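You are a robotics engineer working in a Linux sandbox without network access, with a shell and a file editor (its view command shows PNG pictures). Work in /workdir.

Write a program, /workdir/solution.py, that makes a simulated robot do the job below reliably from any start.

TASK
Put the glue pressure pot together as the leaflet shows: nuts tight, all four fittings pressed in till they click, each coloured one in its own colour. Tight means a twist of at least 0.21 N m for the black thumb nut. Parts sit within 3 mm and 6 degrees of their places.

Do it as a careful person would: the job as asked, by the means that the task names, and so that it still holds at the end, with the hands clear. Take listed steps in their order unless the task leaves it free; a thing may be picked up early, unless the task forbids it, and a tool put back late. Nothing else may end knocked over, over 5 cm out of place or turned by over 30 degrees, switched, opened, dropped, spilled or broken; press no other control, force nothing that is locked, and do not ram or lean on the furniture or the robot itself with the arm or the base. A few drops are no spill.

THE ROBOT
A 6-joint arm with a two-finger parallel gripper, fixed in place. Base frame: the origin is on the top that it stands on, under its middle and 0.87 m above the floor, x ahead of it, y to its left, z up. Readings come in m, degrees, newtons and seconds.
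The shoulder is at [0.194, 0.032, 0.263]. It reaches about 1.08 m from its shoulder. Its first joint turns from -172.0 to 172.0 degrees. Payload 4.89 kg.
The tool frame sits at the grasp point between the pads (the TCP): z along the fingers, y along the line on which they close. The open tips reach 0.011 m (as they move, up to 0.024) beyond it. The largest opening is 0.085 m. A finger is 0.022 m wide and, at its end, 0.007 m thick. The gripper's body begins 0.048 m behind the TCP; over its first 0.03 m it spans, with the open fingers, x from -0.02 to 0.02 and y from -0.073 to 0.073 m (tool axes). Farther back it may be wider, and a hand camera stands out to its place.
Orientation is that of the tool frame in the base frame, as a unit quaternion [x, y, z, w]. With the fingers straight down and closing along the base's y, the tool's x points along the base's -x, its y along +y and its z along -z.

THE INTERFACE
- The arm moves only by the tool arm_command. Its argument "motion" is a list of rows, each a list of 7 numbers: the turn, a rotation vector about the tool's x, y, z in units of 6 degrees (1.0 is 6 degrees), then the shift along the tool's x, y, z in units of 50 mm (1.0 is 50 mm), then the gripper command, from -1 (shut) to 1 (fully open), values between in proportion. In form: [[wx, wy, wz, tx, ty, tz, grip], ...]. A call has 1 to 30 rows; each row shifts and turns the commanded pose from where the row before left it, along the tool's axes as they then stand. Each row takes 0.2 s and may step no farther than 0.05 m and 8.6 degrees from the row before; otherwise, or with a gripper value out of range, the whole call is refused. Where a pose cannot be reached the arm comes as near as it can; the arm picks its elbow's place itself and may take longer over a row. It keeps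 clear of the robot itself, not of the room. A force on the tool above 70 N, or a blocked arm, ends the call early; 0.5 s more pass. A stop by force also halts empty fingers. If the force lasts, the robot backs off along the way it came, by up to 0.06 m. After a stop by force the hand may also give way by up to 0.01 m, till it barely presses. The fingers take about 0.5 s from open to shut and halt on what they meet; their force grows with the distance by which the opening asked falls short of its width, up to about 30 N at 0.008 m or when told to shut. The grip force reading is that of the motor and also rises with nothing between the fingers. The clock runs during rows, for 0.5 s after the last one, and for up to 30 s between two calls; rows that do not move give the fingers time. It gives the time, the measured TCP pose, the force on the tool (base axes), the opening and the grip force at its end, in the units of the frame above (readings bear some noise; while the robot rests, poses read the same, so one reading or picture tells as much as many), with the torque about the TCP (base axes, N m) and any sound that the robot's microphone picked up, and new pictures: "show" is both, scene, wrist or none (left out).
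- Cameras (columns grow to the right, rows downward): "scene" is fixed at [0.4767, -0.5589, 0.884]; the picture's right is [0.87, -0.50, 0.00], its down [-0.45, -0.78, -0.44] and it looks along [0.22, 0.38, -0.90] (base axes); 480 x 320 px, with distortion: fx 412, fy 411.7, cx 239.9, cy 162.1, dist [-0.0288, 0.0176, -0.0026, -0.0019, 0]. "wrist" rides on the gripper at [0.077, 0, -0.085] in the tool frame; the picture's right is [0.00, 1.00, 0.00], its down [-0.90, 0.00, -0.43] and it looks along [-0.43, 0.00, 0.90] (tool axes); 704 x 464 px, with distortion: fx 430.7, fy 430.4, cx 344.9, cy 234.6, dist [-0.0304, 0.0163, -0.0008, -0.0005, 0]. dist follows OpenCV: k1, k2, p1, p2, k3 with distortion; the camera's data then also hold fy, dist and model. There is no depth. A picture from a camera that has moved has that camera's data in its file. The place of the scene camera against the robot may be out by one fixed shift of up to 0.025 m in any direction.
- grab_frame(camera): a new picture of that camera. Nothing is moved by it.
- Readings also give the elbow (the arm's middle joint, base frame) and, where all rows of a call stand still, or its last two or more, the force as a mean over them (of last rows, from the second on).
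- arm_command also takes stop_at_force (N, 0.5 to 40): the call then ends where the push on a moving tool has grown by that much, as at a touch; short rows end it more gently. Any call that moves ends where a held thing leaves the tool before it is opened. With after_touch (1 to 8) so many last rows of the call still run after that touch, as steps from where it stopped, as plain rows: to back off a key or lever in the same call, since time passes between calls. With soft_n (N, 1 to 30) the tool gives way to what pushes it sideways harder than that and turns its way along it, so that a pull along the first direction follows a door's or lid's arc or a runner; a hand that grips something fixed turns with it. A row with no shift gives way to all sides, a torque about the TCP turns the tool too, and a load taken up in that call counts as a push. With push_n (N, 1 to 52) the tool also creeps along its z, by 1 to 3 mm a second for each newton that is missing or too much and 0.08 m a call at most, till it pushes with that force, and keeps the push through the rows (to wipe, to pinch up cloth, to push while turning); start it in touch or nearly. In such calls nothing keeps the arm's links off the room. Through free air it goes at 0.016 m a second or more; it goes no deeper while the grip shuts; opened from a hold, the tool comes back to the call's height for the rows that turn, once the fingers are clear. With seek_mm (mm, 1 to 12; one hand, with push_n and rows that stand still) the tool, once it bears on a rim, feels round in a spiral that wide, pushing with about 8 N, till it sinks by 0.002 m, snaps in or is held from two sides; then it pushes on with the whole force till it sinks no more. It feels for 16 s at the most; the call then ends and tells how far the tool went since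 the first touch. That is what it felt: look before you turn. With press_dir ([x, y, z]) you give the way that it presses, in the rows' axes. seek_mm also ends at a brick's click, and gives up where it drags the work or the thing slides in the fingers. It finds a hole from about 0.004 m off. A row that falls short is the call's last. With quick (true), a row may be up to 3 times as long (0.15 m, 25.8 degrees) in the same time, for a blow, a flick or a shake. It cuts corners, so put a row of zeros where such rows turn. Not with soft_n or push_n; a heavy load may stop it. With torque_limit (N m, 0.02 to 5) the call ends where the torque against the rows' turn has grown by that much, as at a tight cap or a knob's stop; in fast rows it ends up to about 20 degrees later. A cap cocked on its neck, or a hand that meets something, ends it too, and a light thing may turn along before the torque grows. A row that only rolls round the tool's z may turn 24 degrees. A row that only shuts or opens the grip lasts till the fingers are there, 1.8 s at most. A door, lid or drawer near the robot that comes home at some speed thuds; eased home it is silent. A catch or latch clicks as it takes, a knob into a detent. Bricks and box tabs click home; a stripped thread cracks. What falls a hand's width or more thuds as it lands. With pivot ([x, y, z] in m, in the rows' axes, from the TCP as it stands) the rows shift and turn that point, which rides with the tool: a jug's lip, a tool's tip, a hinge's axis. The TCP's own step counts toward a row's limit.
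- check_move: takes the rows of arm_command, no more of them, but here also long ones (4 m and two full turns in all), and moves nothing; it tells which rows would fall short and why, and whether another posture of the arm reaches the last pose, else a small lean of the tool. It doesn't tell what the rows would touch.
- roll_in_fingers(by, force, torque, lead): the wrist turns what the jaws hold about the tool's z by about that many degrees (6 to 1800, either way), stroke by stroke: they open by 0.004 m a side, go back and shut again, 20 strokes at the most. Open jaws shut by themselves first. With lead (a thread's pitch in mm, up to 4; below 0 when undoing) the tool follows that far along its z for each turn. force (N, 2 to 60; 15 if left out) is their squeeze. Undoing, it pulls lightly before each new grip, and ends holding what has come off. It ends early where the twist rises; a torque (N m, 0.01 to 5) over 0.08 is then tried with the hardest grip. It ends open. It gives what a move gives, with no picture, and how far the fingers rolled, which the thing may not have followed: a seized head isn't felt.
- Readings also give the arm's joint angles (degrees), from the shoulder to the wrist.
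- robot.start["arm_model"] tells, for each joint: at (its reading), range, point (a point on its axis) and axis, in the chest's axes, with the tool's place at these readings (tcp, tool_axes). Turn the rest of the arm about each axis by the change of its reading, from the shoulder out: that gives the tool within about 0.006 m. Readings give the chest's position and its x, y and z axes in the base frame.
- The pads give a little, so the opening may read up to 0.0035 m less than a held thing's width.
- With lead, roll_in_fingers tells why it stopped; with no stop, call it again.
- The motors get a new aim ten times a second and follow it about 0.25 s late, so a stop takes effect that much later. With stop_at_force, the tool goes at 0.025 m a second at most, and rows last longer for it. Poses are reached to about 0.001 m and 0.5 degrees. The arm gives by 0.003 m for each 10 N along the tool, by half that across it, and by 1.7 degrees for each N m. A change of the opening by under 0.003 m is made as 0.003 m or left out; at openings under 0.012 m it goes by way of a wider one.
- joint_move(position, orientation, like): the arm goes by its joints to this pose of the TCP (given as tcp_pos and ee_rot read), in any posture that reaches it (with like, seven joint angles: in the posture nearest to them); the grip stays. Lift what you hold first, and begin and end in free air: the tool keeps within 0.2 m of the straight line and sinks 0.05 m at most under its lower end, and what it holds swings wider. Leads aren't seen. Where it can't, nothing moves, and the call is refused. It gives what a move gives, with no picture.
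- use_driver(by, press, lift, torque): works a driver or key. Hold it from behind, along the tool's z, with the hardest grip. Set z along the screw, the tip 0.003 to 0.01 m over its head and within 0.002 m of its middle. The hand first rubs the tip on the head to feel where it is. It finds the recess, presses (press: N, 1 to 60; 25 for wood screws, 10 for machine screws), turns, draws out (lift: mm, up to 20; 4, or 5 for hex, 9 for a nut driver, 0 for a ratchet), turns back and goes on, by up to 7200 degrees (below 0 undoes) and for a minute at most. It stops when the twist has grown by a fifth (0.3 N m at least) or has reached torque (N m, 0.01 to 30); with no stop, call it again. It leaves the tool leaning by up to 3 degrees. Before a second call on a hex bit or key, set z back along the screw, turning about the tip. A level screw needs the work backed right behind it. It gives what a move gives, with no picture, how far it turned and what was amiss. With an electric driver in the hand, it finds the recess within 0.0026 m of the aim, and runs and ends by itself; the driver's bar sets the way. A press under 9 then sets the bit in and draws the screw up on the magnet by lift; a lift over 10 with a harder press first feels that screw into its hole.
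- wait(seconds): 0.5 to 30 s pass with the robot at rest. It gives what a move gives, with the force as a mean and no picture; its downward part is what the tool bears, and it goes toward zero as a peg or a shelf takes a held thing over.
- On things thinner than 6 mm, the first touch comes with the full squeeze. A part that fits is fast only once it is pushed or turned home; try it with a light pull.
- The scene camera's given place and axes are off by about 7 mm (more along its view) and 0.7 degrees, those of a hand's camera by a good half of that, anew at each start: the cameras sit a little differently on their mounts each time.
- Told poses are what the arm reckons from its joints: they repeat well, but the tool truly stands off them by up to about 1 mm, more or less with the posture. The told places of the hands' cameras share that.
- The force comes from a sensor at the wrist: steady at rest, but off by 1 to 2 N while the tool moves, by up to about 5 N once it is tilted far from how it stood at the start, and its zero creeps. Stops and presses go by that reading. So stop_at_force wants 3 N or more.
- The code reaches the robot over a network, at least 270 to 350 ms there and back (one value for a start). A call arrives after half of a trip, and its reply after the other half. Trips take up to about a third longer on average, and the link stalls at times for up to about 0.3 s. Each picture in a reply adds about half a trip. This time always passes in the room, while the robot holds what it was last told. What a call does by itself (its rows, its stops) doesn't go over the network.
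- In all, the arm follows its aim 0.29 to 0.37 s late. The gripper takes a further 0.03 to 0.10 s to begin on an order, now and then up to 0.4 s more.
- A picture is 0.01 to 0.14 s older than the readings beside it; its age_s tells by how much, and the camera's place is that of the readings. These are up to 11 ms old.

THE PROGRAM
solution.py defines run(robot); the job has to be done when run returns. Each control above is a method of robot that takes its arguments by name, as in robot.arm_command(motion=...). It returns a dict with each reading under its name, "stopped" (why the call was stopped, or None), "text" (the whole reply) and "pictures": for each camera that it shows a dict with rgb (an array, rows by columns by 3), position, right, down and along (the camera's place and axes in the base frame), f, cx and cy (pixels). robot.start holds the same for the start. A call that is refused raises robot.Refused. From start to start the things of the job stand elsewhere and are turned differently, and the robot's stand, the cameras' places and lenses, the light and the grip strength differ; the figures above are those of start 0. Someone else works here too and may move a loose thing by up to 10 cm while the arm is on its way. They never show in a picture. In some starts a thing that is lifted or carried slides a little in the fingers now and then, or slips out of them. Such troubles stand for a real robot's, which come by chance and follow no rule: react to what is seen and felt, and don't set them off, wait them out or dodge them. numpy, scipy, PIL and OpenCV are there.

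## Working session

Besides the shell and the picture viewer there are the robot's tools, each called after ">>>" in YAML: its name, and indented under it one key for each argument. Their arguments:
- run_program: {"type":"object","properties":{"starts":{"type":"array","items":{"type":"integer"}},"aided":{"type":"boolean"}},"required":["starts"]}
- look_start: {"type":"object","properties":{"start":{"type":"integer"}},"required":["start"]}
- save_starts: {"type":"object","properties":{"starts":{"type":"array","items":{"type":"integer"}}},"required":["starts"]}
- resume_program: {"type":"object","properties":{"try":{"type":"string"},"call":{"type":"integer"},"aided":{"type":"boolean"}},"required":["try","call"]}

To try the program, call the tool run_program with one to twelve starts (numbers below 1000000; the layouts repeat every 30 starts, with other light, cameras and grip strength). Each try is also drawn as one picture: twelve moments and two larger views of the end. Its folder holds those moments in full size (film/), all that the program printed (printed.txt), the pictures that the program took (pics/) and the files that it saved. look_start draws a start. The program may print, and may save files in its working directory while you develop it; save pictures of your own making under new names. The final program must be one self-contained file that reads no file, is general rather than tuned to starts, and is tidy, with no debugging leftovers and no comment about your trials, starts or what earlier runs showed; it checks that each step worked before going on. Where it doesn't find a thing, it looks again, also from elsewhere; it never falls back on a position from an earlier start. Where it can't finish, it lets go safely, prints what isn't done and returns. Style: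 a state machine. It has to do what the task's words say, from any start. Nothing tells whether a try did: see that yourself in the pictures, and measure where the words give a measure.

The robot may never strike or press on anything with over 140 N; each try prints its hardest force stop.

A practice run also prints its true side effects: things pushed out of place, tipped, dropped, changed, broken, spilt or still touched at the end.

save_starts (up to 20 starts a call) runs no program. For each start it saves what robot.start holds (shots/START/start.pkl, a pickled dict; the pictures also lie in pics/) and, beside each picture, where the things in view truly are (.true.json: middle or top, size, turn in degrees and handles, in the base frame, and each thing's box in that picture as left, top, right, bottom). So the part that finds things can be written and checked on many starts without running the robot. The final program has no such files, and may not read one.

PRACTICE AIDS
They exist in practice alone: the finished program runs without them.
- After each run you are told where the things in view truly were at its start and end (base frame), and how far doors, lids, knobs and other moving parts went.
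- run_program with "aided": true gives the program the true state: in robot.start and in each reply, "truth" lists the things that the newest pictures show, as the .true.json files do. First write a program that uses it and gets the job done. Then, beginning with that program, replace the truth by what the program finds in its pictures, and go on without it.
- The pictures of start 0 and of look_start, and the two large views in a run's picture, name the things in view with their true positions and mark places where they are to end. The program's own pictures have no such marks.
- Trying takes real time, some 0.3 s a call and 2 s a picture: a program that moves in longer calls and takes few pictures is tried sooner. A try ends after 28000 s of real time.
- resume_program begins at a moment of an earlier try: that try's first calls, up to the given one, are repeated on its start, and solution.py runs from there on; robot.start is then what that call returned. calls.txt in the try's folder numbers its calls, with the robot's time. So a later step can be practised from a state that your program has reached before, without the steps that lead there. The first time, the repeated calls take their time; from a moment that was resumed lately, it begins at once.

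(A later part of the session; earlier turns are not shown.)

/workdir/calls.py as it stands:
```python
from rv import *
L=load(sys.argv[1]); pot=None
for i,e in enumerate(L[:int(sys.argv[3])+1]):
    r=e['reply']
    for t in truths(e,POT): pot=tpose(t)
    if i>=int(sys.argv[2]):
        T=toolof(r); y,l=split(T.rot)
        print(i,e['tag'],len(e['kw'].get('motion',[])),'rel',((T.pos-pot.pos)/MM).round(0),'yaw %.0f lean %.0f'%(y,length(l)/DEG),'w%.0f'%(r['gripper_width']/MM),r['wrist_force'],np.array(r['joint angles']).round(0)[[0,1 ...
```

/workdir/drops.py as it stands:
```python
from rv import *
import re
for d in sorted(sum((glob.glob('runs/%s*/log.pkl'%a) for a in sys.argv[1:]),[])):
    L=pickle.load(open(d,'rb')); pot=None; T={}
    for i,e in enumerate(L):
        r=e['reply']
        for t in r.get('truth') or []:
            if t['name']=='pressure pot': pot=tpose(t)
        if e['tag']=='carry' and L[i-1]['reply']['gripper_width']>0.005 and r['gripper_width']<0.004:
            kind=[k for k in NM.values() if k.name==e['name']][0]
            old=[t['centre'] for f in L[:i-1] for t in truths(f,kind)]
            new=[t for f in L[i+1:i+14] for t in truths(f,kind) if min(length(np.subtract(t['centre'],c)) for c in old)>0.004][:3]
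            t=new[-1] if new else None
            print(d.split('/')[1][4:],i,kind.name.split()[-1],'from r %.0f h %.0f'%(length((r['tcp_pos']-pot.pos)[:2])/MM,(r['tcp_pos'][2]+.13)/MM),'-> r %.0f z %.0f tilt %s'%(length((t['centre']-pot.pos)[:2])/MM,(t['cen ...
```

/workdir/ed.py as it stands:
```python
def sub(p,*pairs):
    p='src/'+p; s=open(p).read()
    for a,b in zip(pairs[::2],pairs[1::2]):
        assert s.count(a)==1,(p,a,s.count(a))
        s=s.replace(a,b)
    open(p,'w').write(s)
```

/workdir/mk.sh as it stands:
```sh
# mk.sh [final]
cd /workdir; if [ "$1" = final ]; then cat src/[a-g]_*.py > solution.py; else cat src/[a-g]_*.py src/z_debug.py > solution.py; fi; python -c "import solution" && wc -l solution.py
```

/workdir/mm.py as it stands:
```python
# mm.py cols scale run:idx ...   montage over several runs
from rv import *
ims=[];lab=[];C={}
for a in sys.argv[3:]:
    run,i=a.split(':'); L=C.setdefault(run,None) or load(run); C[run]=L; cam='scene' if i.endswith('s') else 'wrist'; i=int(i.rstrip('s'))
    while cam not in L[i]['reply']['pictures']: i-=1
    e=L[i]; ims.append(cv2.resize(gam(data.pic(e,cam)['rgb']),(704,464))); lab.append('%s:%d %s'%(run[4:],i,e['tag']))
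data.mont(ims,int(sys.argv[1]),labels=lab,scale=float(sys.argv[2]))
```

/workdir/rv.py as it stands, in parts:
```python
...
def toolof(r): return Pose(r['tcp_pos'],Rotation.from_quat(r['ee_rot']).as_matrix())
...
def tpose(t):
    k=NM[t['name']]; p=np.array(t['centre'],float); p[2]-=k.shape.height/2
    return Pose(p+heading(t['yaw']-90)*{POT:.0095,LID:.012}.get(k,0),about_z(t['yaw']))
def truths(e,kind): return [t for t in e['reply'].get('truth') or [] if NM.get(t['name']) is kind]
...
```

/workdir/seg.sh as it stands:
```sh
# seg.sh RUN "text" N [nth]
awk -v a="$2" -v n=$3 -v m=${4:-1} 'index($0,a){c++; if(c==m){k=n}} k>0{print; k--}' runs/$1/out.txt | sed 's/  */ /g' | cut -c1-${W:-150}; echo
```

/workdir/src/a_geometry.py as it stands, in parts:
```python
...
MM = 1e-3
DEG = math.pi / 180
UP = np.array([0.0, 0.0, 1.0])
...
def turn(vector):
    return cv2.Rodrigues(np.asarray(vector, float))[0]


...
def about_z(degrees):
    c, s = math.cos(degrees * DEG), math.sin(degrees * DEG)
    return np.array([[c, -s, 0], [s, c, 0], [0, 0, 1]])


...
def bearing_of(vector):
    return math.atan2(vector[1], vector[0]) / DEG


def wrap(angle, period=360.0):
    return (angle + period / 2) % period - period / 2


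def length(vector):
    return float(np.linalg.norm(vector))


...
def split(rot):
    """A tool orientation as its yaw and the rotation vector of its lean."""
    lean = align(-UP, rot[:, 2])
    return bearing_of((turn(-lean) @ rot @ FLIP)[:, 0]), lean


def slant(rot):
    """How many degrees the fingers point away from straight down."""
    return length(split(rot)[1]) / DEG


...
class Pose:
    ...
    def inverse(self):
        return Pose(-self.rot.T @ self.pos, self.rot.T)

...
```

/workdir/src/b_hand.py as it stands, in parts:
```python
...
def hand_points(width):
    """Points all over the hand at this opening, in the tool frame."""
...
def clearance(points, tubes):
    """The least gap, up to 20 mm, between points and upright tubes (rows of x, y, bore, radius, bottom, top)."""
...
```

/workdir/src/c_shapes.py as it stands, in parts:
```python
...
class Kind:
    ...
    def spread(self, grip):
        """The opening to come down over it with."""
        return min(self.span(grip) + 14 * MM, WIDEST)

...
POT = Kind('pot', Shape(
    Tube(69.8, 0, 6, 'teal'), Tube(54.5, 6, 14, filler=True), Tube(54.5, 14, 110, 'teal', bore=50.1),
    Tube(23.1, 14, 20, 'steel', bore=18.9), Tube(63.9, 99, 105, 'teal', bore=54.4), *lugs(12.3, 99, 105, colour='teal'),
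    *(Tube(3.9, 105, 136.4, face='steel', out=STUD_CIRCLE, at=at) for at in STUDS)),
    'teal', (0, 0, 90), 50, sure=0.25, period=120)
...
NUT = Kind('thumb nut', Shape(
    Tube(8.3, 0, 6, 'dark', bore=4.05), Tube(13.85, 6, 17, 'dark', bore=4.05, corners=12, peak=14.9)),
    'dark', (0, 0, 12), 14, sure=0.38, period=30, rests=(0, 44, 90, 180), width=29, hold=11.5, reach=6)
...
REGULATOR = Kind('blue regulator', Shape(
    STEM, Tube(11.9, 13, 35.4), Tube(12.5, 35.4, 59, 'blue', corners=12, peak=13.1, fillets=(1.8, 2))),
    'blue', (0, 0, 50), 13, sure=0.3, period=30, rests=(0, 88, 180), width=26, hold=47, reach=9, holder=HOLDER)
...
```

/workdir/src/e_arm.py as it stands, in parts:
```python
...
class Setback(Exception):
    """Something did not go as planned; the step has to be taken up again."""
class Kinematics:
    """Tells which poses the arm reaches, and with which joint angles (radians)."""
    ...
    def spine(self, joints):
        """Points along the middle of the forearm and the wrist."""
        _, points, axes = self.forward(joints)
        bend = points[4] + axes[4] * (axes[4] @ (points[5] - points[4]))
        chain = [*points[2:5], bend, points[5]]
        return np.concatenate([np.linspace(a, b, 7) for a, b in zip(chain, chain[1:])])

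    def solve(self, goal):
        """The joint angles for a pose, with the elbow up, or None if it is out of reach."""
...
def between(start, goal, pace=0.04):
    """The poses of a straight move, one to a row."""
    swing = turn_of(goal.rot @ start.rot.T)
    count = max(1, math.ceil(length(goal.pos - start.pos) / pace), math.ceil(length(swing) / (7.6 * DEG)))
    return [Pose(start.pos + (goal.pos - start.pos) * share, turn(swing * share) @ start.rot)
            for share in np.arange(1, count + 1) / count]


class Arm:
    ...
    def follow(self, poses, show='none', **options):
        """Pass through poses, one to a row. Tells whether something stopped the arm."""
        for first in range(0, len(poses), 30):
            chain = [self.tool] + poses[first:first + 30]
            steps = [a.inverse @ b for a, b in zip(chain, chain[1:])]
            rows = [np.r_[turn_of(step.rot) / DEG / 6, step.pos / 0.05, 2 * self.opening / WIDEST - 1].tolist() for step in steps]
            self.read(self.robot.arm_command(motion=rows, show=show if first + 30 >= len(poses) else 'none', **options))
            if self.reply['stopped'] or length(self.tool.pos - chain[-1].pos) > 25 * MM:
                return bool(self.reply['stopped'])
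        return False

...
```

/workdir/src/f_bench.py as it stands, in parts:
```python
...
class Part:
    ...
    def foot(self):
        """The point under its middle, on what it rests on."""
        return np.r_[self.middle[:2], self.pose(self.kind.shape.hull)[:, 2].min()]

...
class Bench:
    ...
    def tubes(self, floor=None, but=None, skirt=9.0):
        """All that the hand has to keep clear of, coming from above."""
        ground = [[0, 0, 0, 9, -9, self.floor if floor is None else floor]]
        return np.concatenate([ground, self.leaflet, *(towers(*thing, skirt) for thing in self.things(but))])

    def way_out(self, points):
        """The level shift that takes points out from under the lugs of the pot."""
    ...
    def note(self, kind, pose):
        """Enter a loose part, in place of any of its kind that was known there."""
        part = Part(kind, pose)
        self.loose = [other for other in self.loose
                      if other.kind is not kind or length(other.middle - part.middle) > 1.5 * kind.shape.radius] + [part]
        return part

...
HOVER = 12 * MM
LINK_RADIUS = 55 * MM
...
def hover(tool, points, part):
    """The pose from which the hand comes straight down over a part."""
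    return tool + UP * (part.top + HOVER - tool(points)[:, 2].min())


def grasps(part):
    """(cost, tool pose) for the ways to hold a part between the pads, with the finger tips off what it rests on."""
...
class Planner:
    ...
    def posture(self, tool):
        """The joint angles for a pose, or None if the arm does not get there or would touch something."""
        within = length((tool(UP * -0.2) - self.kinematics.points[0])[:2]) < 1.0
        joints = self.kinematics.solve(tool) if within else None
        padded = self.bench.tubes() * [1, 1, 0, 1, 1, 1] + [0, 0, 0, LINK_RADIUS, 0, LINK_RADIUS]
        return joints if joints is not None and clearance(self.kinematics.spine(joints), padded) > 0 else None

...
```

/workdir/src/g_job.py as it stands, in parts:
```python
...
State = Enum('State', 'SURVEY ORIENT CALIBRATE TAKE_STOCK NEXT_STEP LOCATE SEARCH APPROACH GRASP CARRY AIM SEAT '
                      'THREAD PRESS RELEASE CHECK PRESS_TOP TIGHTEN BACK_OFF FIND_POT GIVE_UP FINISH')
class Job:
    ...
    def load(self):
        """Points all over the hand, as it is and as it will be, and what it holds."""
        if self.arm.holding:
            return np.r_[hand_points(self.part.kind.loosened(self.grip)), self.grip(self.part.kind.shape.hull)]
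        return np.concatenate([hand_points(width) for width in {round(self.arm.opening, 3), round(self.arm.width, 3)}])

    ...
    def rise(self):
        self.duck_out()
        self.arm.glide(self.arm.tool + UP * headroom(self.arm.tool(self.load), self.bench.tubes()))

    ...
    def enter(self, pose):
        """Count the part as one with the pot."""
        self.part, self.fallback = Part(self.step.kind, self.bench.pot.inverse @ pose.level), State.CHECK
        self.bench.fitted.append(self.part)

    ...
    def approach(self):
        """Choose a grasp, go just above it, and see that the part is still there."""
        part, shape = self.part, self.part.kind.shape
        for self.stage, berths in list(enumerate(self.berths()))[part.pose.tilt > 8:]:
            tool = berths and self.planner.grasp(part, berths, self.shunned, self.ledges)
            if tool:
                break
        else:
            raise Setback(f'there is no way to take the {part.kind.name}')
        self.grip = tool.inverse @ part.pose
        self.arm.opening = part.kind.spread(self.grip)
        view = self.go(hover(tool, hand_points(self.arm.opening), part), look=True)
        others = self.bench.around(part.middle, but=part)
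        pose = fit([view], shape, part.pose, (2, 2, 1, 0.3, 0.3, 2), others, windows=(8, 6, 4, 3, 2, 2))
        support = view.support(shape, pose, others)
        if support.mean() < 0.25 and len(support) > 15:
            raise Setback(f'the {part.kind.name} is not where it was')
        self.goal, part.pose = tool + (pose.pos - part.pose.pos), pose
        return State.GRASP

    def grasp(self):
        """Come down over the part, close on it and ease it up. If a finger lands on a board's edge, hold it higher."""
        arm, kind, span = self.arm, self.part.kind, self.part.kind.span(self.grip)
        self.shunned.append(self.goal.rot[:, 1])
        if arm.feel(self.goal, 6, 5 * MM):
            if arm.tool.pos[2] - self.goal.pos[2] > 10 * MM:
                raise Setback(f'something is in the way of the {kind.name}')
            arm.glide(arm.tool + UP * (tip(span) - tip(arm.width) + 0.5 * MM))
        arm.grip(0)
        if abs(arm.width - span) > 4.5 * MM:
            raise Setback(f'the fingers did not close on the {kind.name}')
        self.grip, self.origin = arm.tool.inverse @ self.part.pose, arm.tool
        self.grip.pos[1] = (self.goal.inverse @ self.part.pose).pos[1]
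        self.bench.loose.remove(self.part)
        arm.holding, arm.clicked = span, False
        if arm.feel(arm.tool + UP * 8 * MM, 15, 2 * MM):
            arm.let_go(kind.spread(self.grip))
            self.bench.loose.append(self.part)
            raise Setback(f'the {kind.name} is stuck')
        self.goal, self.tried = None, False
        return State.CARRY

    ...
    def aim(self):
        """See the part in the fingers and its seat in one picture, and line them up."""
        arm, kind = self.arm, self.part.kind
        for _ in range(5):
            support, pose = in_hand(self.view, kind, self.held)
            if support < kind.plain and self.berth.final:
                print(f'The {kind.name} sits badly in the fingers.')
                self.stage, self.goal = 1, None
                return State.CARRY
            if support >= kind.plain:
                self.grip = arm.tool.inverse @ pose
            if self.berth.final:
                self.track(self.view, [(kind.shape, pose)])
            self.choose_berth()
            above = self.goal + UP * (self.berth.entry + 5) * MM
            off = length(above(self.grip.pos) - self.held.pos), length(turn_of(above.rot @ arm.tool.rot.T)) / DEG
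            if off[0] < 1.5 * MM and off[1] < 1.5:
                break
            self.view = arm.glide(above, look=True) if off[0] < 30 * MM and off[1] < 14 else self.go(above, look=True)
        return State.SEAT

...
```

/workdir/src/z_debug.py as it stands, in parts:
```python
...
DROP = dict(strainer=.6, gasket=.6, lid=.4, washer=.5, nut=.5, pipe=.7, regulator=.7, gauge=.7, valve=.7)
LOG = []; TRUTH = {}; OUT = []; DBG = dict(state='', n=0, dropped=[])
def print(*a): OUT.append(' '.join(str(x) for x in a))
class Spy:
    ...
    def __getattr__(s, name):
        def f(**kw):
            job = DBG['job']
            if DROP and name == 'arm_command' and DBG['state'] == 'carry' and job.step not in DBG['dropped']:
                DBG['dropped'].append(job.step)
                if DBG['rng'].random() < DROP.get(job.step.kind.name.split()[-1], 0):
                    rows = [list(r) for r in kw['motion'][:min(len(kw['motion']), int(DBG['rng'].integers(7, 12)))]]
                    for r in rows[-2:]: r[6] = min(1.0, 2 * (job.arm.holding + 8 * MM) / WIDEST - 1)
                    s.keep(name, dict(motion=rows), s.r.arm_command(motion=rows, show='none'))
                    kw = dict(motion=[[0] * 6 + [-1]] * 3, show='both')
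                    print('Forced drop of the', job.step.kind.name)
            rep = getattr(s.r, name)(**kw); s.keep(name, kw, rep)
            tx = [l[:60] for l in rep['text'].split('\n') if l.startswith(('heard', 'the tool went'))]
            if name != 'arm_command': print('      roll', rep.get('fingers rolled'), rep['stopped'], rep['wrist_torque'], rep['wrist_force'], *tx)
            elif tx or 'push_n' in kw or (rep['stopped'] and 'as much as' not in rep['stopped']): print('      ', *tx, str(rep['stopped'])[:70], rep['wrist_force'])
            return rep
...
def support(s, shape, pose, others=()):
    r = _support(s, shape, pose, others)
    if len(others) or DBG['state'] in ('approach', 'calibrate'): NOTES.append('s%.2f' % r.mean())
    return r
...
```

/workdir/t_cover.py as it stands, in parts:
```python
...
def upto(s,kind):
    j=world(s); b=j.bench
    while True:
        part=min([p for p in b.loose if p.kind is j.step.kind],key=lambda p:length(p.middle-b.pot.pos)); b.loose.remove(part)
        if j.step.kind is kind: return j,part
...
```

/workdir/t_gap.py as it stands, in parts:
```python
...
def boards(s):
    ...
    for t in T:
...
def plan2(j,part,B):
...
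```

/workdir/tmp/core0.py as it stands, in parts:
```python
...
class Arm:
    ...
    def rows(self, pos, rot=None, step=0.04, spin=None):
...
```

```bash
cd /workdir && export OMP_NUM_THREADS=1 OPENBLAS_NUM_THREADS=1; ls runs/022_start6/pics | grep png | sed -n '600,617p' | tr '\n' ' '; python - <<'E'
import cv2,glob,numpy as np
f=sorted(glob.glob('runs/022_start6/pics/*wrist.png'),key=lambda p:int(p.split('/')[-1].split('_')[0]))[600:612]
ims=[cv2.resize(cv2.imread(p),(352,232)) for p in f]
cv2.imwrite('tmp/o.png',np.concatenate([np.concatenate(ims[i:i+4],1) for i in (0,4,8)]))
E
sh seg.sh 022_start16 "Forced drop of the thumb" 9; sh seg.sh 022_start9 "Forced drop of the thumb" 7; sh seg.sh 022_start9 "Forced drop of the blue" 7;  sh seg.sh 022_start14 "Forced drop of the blue" 7; python drops.py 022_start1 | grep -v " 0$"
```

```text
1678_wrist.png 167_wrist.png 1682_wrist.png 1683_wrist.png 1684_wrist.png 1688_wrist.png 1689_wrist.png 168_wrist.png 1690_wrist.png 1691_wrist.png 1692_wrist.png 1693_wrist.png 1697_wrist.png 1698_wrist.png 1702_wrist.png 1703_wrist.png 1704_wrist.png 1705_wrist.png Forced drop of the thumb nut
CARRY: the part slipped out of the fingers
find_pot nut #169 t688 c0.3 s0.80 err [ 1.2 0.8 -1.1] tilt 0/0 yaw -1 leaflet 569
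locate nut #169 t688 c0.0 
search nut #170 t692 c4.7 [ 0.482 -0.113 -0.117] err [-0.1 0.1 -3.9] tilt 0/180 yaw 1
locate nut #174 t714 c10.8 r0.69 [ 0.482 -0.113 -0.114] err [-0.1 0.1 -0.9] tilt 180/180 yaw 1
approach nut #175 t734 c5.2 
APPROACH: row 1 steps farther than a row can; nothing moved
find_pot nut #177 t742 c0.4 s0.81 err [ 1.2 0.8 -0.8] tilt 0/0 yaw -1 leaflet 569

Forced drop of the thumb nut
CARRY: the part slipped out of the fingers
find_pot nut #176 t806 c0.3 s0.82 err [-0.2 0.5 -1.8] tilt 0/0 yaw 0 leaflet 460
locate nut #176 t806 c0.0 
search nut #177 t810 c5.6 [ 0.851 -0.189 -0.118] err [179.3 14.6 -7.8] tilt 0/82 yaw 11
locate nut #182 t844 c8.7 r0.00 [ 0.851 -0.189 -0.118] err [179.3 14.6 -7.8] tilt 0/82 yaw 11
search nut #182 t844 c0.0 [ 0.672 -0.205 -0.114] err [-0.1 -0.7 -4.4] tilt 87/82 yaw -14

Forced drop of the blue regulator
CARRY: the part slipped out of the fingers
find_pot regulator #266 t1326 c0.3 s0.85 err [-0.2 0.4 -1.6] tilt 0/0 yaw 0 leaflet 460
locate regulator #266 t1326 c0.0 
search regulator #267 t1330 c1.8 [ 0.796 -0.289 -0.115] err [-6.6 23.8 2.5] tilt 88/88 yaw -10
locate regulator #272 t1358 c15.6 r0.57 [ 0.802 -0.313 -0.119] err [-1.3 -0.4 -2. ] tilt 88/88 yaw -15
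approach regulator #272 t1358 c2.5 

Forced drop of the blue regulator
CARRY: the part slipped out of the fingers
find_pot regulator #299 t1693 c0.3 s0.82 err [ 1.9 3.3 -1. ] tilt 0/0 yaw 1 leaflet 484
locate regulator #299 t1693 c0.0 
search regulator #300 t1697 c1.9 [ 0.775 -0.291 -0.099] err [0.8 1.3 1.4] tilt 0/0 yaw -11
locate regulator #305 t1727 c13.2 r0.68 [ 0.775 -0.292 -0.101] err [ 0.6 -0.3 -0.8] tilt 0/0 yaw 4
approach regulator #305 t1727 c4.3 

start15 80 lid from r 191 h 124 -> r 242 z 27 tilt 4
start15 182 nut from r 122 h 172 -> r 133 z 13 tilt 52
start15 328 regulator from r 116 h 159 -> r 105 z 13 tilt 88
start15 443 valve from r 241 h 118 -> r 321 z 17 tilt 90
start16 166 nut from r 150 h 138 -> r 260 z 17 tilt 180
start16 247 pipe from r 99 h 206 -> r 88 z 50 tilt 24
start16 279 pipe from r 96 h 211 -> r 181 z 16 tilt 83
start17 267 pipe from r 84 h 240 -> r 86 z 51 tilt 23
```

View /workdir/tmp/o.png

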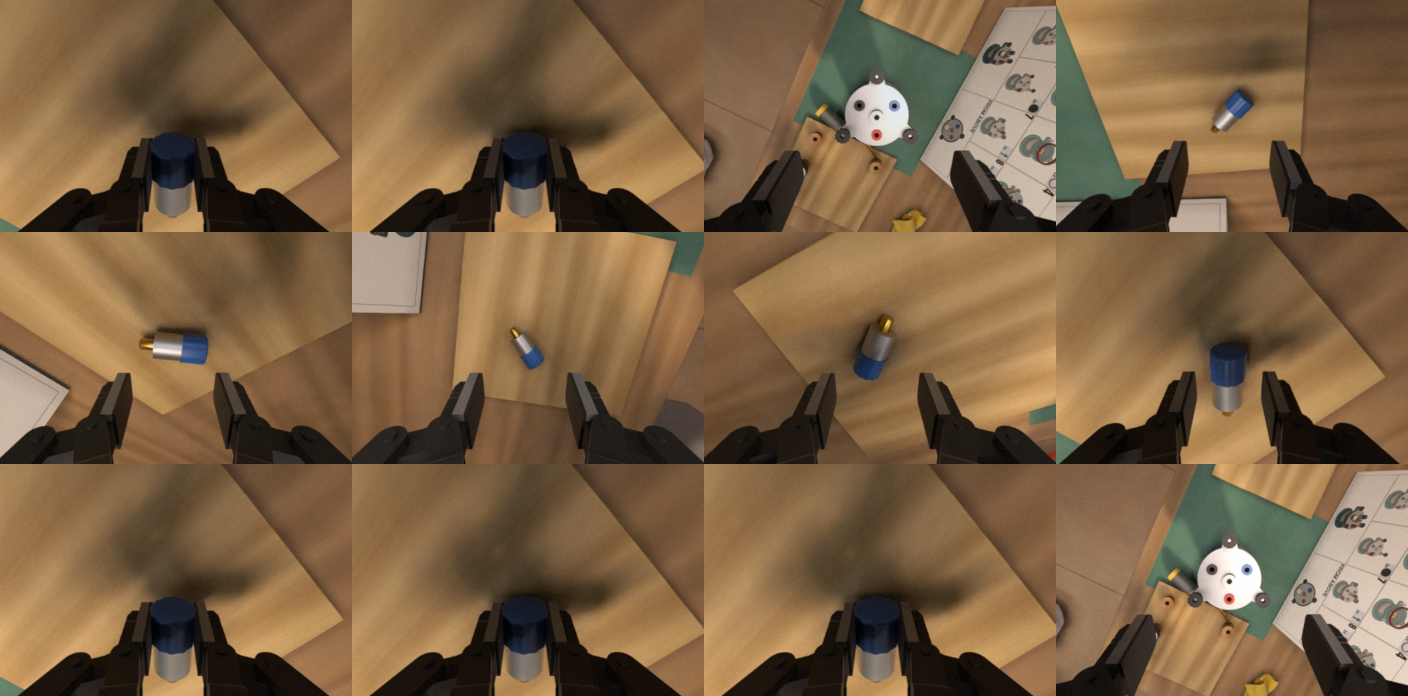

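```bash
cd /workdir && export OMP_NUM_THREADS=1 OPENBLAS_NUM_THREADS=1; rm -rf runs/022_start6/pics; python - <<'E'
from ed import sub
sub('g_job.py',
"""        if self.berth.final:
            self.enter(pose)
        else:
            self.part, self.shunned = self.bench.note(kind, pose), []
            self.setbacks += 1
        self.rise()
        return State.CHECK if self.berth.final else State.FIND_POT
""","""        if not self.berth.final:
            self.part, self.shunned = self.bench.note(kind, pose), []
            raise Setback(f'the {kind.name} has been put down, to be taken anew')
        self.enter(pose)
        self.rise()
        return State.CHECK
""")
sub('z_debug.py',
"""            job = DBG['job']
""","""            job = DBG['job']
            assert len(LOG) < 620 and time.time() - T0 < 3300, 'test cap'
""",
"LOG = []; TRUTH","T0 = time.time(); LOG = []; TRUTH")
E
python calls.py 022_start16 174 177 | cut -c1-220; python calls.py 022_start16 183 185 | cut -c1-220; python - <<'E'
from rv import *
L=load('022_start16'); print(L[175]['reply']['text'][:400]); print(L[0]['reply']['arm_model']['range'])
for run,i,k in (('022_start9',187,NUT),('022_start9',272,REGULATOR),('022_start14',305,REGULATOR)):
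    L=load(run); p=tpose(truths(L[i],POT)[0]) if truths(L[i],POT) else None
    print(run,[(t['centre'],t['tilt'],p and ((np.array(t['centre'])-p.pos)/MM).round(0),p and round(length((np.array(t['centre'])-p.pos)[:2])/MM),p and round(wrap(bearing_of(np.array(t['centre'])-p.pos)-p.yaw-90,120))) for t in truths(L[i],k)])
E
python mm.py 3 0.6 022_start9:184 022_start9:186 022_start9:269 022_start9:271 022_start14:302 022_start14:304
```

```text
174 locate 16 rel [-239.  101.   97.] yaw 70 lean 5 w50 [-0.3, -0.2, 0.6] [ -37.   38.  134.  170.   85. -107.] None [ 0.717 -0.225]
175 approach 22 rel [-241.  109.   74.] yaw 14 lean 28 w43 [0.7, 1.2, 1.0] [-41.  62. 145. 232.  78. -52.] None [ 0.717 -0.225]
176 back_off 2 rel [-241.  109.   74.] yaw 14 lean 28 w43 [0.6, 1.1, 1.1] [-41.  62. 145. 232.  78. -52.] None [ 0.717 -0.225]
177 find_pot 22 rel [-23.   7. 438.] yaw -19 lean 15 w85 [-1.0, 0.4, -0.3] [-30.  34.  64.  82.  93. -10.] None [ 0.717 -0.225]
183 back_off 2 rel [-240.  108.   76.] yaw 22 lean 27 w43 [1.0, 1.0, 1.1] [-43.  59. 145. 227.  74. -63.] None [ 0.717 -0.225]
184 find_pot 22 rel [-23.   8. 439.] yaw -19 lean 15 w85 [-0.6, -0.7, -1.0] [-29.  33.  64.  83.  93. -10.] None [ 0.717 -0.225]
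185 locate 20 rel [-241.  142.  155.] yaw -80 lean 0 w50 [-0.3, 0.4, 0.7] [-30.  26. 137. 163.  90.  50.] None [ 0.717 -0.225]
t: 734.0
tcp_pos: [0.4758, -0.1158, -0.0549]
ee_rot: [-0.116, 0.963, -0.09, 0.226]
wrist_force: [0.7, 1.2, 1.0]
wrist_torque: [-0.14, 0.15, -0.13]
gripper_width: 0.0431
grasp_force: 0.0
joint angles: [-40.9, 61.6, 0.0, 145.1, 232.5, 78.0, -51.9]
elbow: [0.3471, -0.2391, 0.465]
out of reach, approached as far as the arm can: row 13 (row 13: the arm would meet the robot's body; short by 0.001 m and 
[[-170.0, 170.0], [-95.0, 112.0], [0.0, 0.0], [2.0, 164.0], [-66.0, 273.0], [-170.0, 170.0], [-175.0, 175.0]]
022_start9 [([0.405, -0.033, -0.113], 0, array([-324.,  205.,   16.]), 384, -24), ([0.672, -0.204, -0.11], 82, array([-57.,  34.,  19.]), 67, -23)]
022_start9 [([0.803, -0.313, -0.117], 88, array([ 74., -75.,  12.]), 105, 23)]
022_start14 [([0.774, -0.292, -0.1], 0, array([ 27., -72.,  29.]), 77, 25)]
```

View /workdir/tmp/o.png

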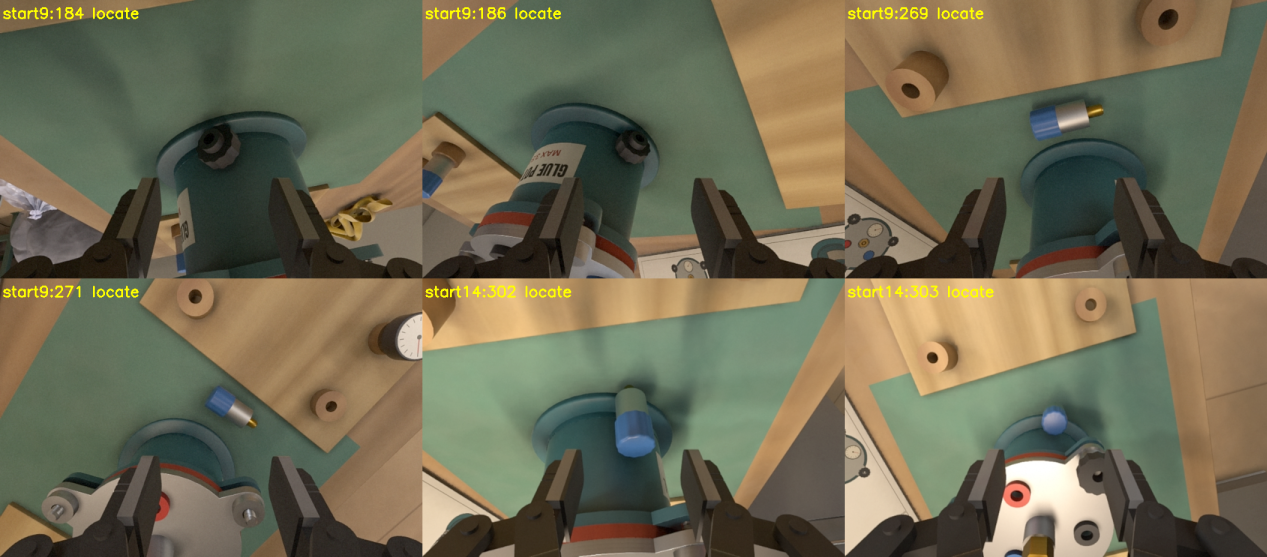

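```bash
cd /workdir && export OMP_NUM_THREADS=1 OPENBLAS_NUM_THREADS=1; cat > t_body.py <<'E'
from rv import *
ok=[];bad=[]
for d in sorted(glob.glob('runs/02[0-2]_*')):
    try: L=pickle.load(open(d+'/log.pkl','rb'))
    except Exception: continue
    K=Kinematics(L[0]['reply'])
    for i,e in enumerate(L[1:],1):
        r=e['reply']; j=np.radians(r['joint angles'])[K.used]; S=K.spine(j); T=toolof(r)
        S=np.r_[S,[T(UP*-0.1)]]; rad=np.linalg.norm((S-K.points[0])[:,:2],axis=1); k=rad.argmin()
        low=S[S[:,2]<0.3]; rl=np.linalg.norm((low-K.points[0])[:,:2],axis=1).min() if len(low) else 9
        row=(round(rl,3),d[5:],i,e['tag'],np.degrees(j).round().tolist(),S[k].round(2).tolist())
        m=[l for l in r['text'].split('\n') if 'out of reach' in l]
        (bad if m else ok).append(row+((m[0][45:130],) if m else ()))
print(K.points.round(3))
for x in sorted(ok)[:6]: print(x)
print(len(bad))
for x in sorted(bad)[::3][:14]: print(x)
E
python t_body.py | cut -c1-250; sed -n 1,40p t_cover.py | cut -c1-220
```

```text
[[0.06  0.    0.263]
 [0.028 0.134 0.263]
 [0.063 0.008 0.688]
 [0.344 0.074 0.422]
 [0.314 0.198 0.422]
 [0.412 0.221 0.322]]
(np.float64(0.174), '021_start12', 332, 'aim', [-25.0, 71.0, 144.0, 245.0, 76.0, -27.0], [0.22, -0.07, 0.08])
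(np.float64(0.175), '021_start12', 333, 'seat', [-25.0, 73.0, 143.0, 246.0, 76.0, -27.0], [0.22, -0.07, 0.07])
(np.float64(0.175), '021_start12', 334, 'release', [-25.0, 73.0, 143.0, 246.0, 76.0, -27.0], [0.22, -0.07, 0.07])
(np.float64(0.175), '021_start12', 335, 'release', [-25.0, 67.0, 146.0, 243.0, 76.0, -27.0], [0.22, -0.07, 0.1])
(np.float64(0.178), '021_start10', 381, 'locate', [-37.0, 49.0, 152.0, 215.0, 83.0, -25.0], [0.21, -0.1, 0.18])
(np.float64(0.181), '021_start12', 331, 'aim', [-24.0, 69.0, 144.0, 242.0, 76.0, -27.0], [0.23, -0.07, 0.09])
10
(np.float64(0.191), '022_start16', 231, 'approach', [-38.0, 66.0, 144.0, 241.0, 82.0, -46.0], [0.21, -0.11, 0.1], "n: row 19 (row 19: the arm would meet the robot's body; short by 0.001 m and 7.0 degr")
(np.float64(0.196), '022_start16', 196, 'approach', [-40.0, 63.0, 145.0, 235.0, 79.0, -51.0], [0.21, -0.12, 0.11], "n: row 14 (row 14: the arm would meet the robot's body; short by 0.001 m and 4.0 degr")
(np.float64(0.203), '022_start16', 182, 'approach', [-43.0, 59.0, 145.0, 227.0, 74.0, -63.0], [0.21, -0.13, 0.12], "n: row 11 (row 11: the arm would meet the robot's body; short by 0.001 m and 3.0 degr")
(np.float64(0.212), '022_start16', 210, 'approach', [-47.0, 56.0, 145.0, 218.0, 68.0, -81.0], [0.21, -0.15, 0.13], "n: row 12 (row 12: the arm would meet the robot's body; short by 0.001 m and 4.0 degr")
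from t_plan import *
rng=np.random.default_rng(1)
def upto(s,kind):
    j=world(s); b=j.bench
    while True:
        part=min([p for p in b.loose if p.kind is j.step.kind],key=lambda p:length(p.middle-b.pot.pos)); b.loose.remove(part)
        if j.step.kind is kind: return j,part
        st=j.steps.pop(0); b.fitted.append(Part(st.kind,st.pose+UP*(-0.0078*(st.kind is NUT))))
if __name__=='__main__':
  for kind in [globals()[n] for n in sys.argv[2:]]:
    for tilt in kind.rests:
        o=[]; n=0
        while n<int(sys.argv[1]):
            try: j,home=upto(int(rng.integers(30)),kind); b=j.bench
            except ValueError: continue
            xy=home.middle+(b.pot.pos-home.middle)*rng.uniform(0,0.9)+rng.normal(size=3)*0.03
            p=Part(kind,Pose(rot=about_z(rng.uniform(0,360))@turn([0,tilt*DEG,0]))); d=length((xy-b.pot.pos)[:2])
            p.pose=p.pose+(np.r_[xy[:2],-0.130 if d<0.12 else -0.122]-p.foot)
            low=np.array([[*b.pot.pos[:2],0,0.06,-9,9]]+[[*q.pos[:2],0,sh.radius,-9,9] for sh,q in b.things() if length((q.pos-b.pot.pos)[:2])>0.1])
            if clearance(p.pose(kind.shape.hull),low)<0.002 or d<0.06: continue
            n+=1; b.loose.append(p); r=plan(j,p)[0]
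            o.append((d,r))
        print(kind.name,tilt,' '.join('%.0f:%s'%(d/MM,'X' if r.startswith('NONE') else r.split()[1][1:]) for d,r in sorted(o)),'max t',max(float(r.split()[-1][:-1]) for d,r in o),flush=True)
```

```bash
cd /workdir && export OMP_NUM_THREADS=1 OPENBLAS_NUM_THREADS=1; python - <<'E'
from ed import sub
sub('f_bench.py',
"""        padded = self.bench.tubes() * [1, 1, 0, 1, 1, 1] + [0, 0, 0, LINK_RADIUS, 0, LINK_RADIUS]
""","""        stand = [*self.kinematics.points[0, :2], 0, 0.175, -9, 0.11]
        padded = np.r_[self.bench.tubes(), [stand]] * [1, 1, 0, 1, 1, 1] + [0, 0, 0, LINK_RADIUS, 0, LINK_RADIUS]
""")
sub('g_job.py',
"""        self.shunned.append(self.goal.rot[:, 1])
""","",
"""        self.grip = tool.inverse @ part.pose
        self.arm.opening""","""        self.grip = tool.inverse @ part.pose
        self.shunned.append(tool.rot[:, 1])
        self.arm.opening""",
"""        if support.mean() < 0.25 and len(support) > 15:
""","""        if support.mean() < 0.25 and len(support) > 15:
            self.shunned.pop()
""")
sub('e_arm.py',
"""        for first in range(0, len(poses), 30):
            chain = [self.tool] + poses[first:first + 30]
""","""        while poses:
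            poses = between(self.tool, poses[0]) + poses[1:]
            chain, poses = [self.tool] + poses[:30], poses[30:]
""",
"show=show if first + 30 >= len(poses) else 'none', **options","show='none' if poses else show, **options")
E
cat t_plan.py | sed -n 1,25p | cut -c1-200; cat > t_one.py <<'E'
from t_gap import *
def case(s,kind,off,tilt,yaw):
    j,home=upto(s,kind); b=j.bench; B=boards(s)
    p=Part(kind,Pose(rot=about_z(yaw)@turn([0,tilt*DEG,0]))); p.pose=p.pose+(np.r_[b.pot.pos[:2]+np.array(off)*MM,-0.130]-p.foot); b.loose.append(p)
    return j,p,B
if __name__=='__main__':
  for a in ((9,REGULATOR,(74,-75),88,47),(9,REGULATOR,(74,-75),88,227),(14,REGULATOR,(27,-72),0,0)):
    j,p,B=case(*a); print(plan2(j,p,B)); b=j.bench; ground=p.foot[2]-6*MM
    tow,ovh=b.tubes(ground,p),b.tubes(ground,p,p.top-ground+HOVER); rows=[]
    for cost,tool in grasps(p):
        grip=tool.inverse@p.pose; pts=hand_points(p.kind.spread(grip)); c1=clearance(tool(pts),ovh)
        if c1<0.001: rows.append((0,round(c1/MM,1),round(cost))); continue
        ab=hover(tool,pts,p)(pts); c2=clearance(grip.inverse(pts),p.kind.shape.table); c3=clearance(ab+b.way_out(ab),tow)
        if min(c2,c3)<0.001: rows.append((1,round(c2/MM,1),round(c3/MM,1))); continue
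        rows.append((2+(j.planner.posture(tool) is not None),j.kinematics.solve(tool) is not None if hasattr(j,'kinematics') else j.arm.kinematics.solve(tool) is not None,round(slant(tool.rot))))
    print(Counter(r[0] for r in rows),sorted(rows,reverse=True)[:8])
E
python t_one.py
```

```text
import sys,json,pickle,time
exec(''.join(open(f).read() for f in sorted(__import__('glob').glob('src/[a-g]_*.py'))))
NM={'pressure pot':POT,'glue strainer':STRAINER,'lid gasket':GASKET,'pressure pot lid':LID,'thick washer':WASHER,'black thumb nut':NUT,'blue air regulator':REGULATOR,'black pressure gauge':GAUGE,'red 
class R: Refused=KeyError
def world(s):
    r=R(); r.start=pickle.load(open('shots/%d/start.pkl'%s,'rb')); j=Job(r); b=j.bench; b.floor=-0.122
    for t in json.load(open('shots/%d/pics/000_scene.true.json'%s))['things']:
        if t['name'] not in NM: continue
        k=NM[t['name']]; p=np.array(t['centre']); p[2]=t['foot_top_z'][0]; p+=heading(t['yaw']-90)*{POT:.0095,LID:.012}.get(k,0); P=Pose(p,about_z(t['yaw']))
        if k is POT: b.pot=P
        else: b.note(k,P)
    b.homes=list(b.loose); return j
def plan(j,part):
    b=j.bench; t0=time.time()
    for stage in range(part.pose.tilt>8,3):
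        berths=j.berths()[stage]; tool=j.planner.grasp(part,berths,[])
        if tool: break
    else: return 'NONE %.1fs'%(time.time()-t0),None,None
    grip=tool.inverse@part.pose; c,berth,pose=j.planner.placing(part.kind,grip,berths,tool,part); g=pose@grip.inverse
    c1=clearance(tool(hand_points(part.kind.spread(grip))),b.tubes(-0.2,part)); c2=clearance((g+UP*berth.drop*MM)(hand_points(part.kind.loosened(grip))),b.tubes(but=part))
    return '%s s%d%s y%.0f l%.0f c%.0f>y%.0f l%.0f c%.0f d%.0f %.1fs'%(part.kind.name.split()[-1][:4],stage,'e'*int(abs(grip.axis[1])>.7),split(tool.rot)[0],slant(tool.rot),c1/MM,split(g.rot)[0],slant
if __name__=='__main__':
  for s in map(int,sys.argv[1:]):
    j=world(s); b=j.bench; o=[]
    while j.steps:
('X', 2.408987045288086)
Counter({0: 739, 2: 57}) [(2, False, 61), (2, False, 60), (2, False, 60), (2, False, 60), (2, False, 56), (2, False, 56), (2, False, 56), (2, False, 56)]
('1r', 1.1815121173858643)
Counter({0: 736, 2: 53, 3: 6, 1: 1}) [(3, True, 61), (3, True, 60), (3, True, 60), (3, True, 60), (3, True, 60), (3, True, 56), (2, False, 60), (2, False, 60)]
('X', 4.354973793029785)
Counter({0: 1344}) [(0, np.float64(-1.2), 22), (0, np.float64(-1.6), 26), (0, np.float64(-1.6), 22), (0, np.float64(-2.0), 30), (0, np.float64(-2.0), 30), (0, np.float64(-2.0), 18), (0, np.float64(-2.3), 34), (0, np.float64(-2.5), 34)]
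```

```bash
cd /workdir && export OMP_NUM_THREADS=1 OPENBLAS_NUM_THREADS=1; sed -i 's/^DROP = dict(\(.*\))$/DROP = {} and dict(\1)/' src/z_debug.py; grep -n "^DROP" src/z_debug.py; sh mk.sh; python -c "import solution"; cp -r src bak/src_023; df -h /workdir | tail -1
```

```text
7:DROP = {} and dict(strainer=.6, gasket=.6, lid=.4, washer=.5, nut=.5, pipe=.7, regulator=.7, gauge=.7, valve=.7)
1826 solution.py
/dev/vda        252G  8.6G   73G  11% /
```

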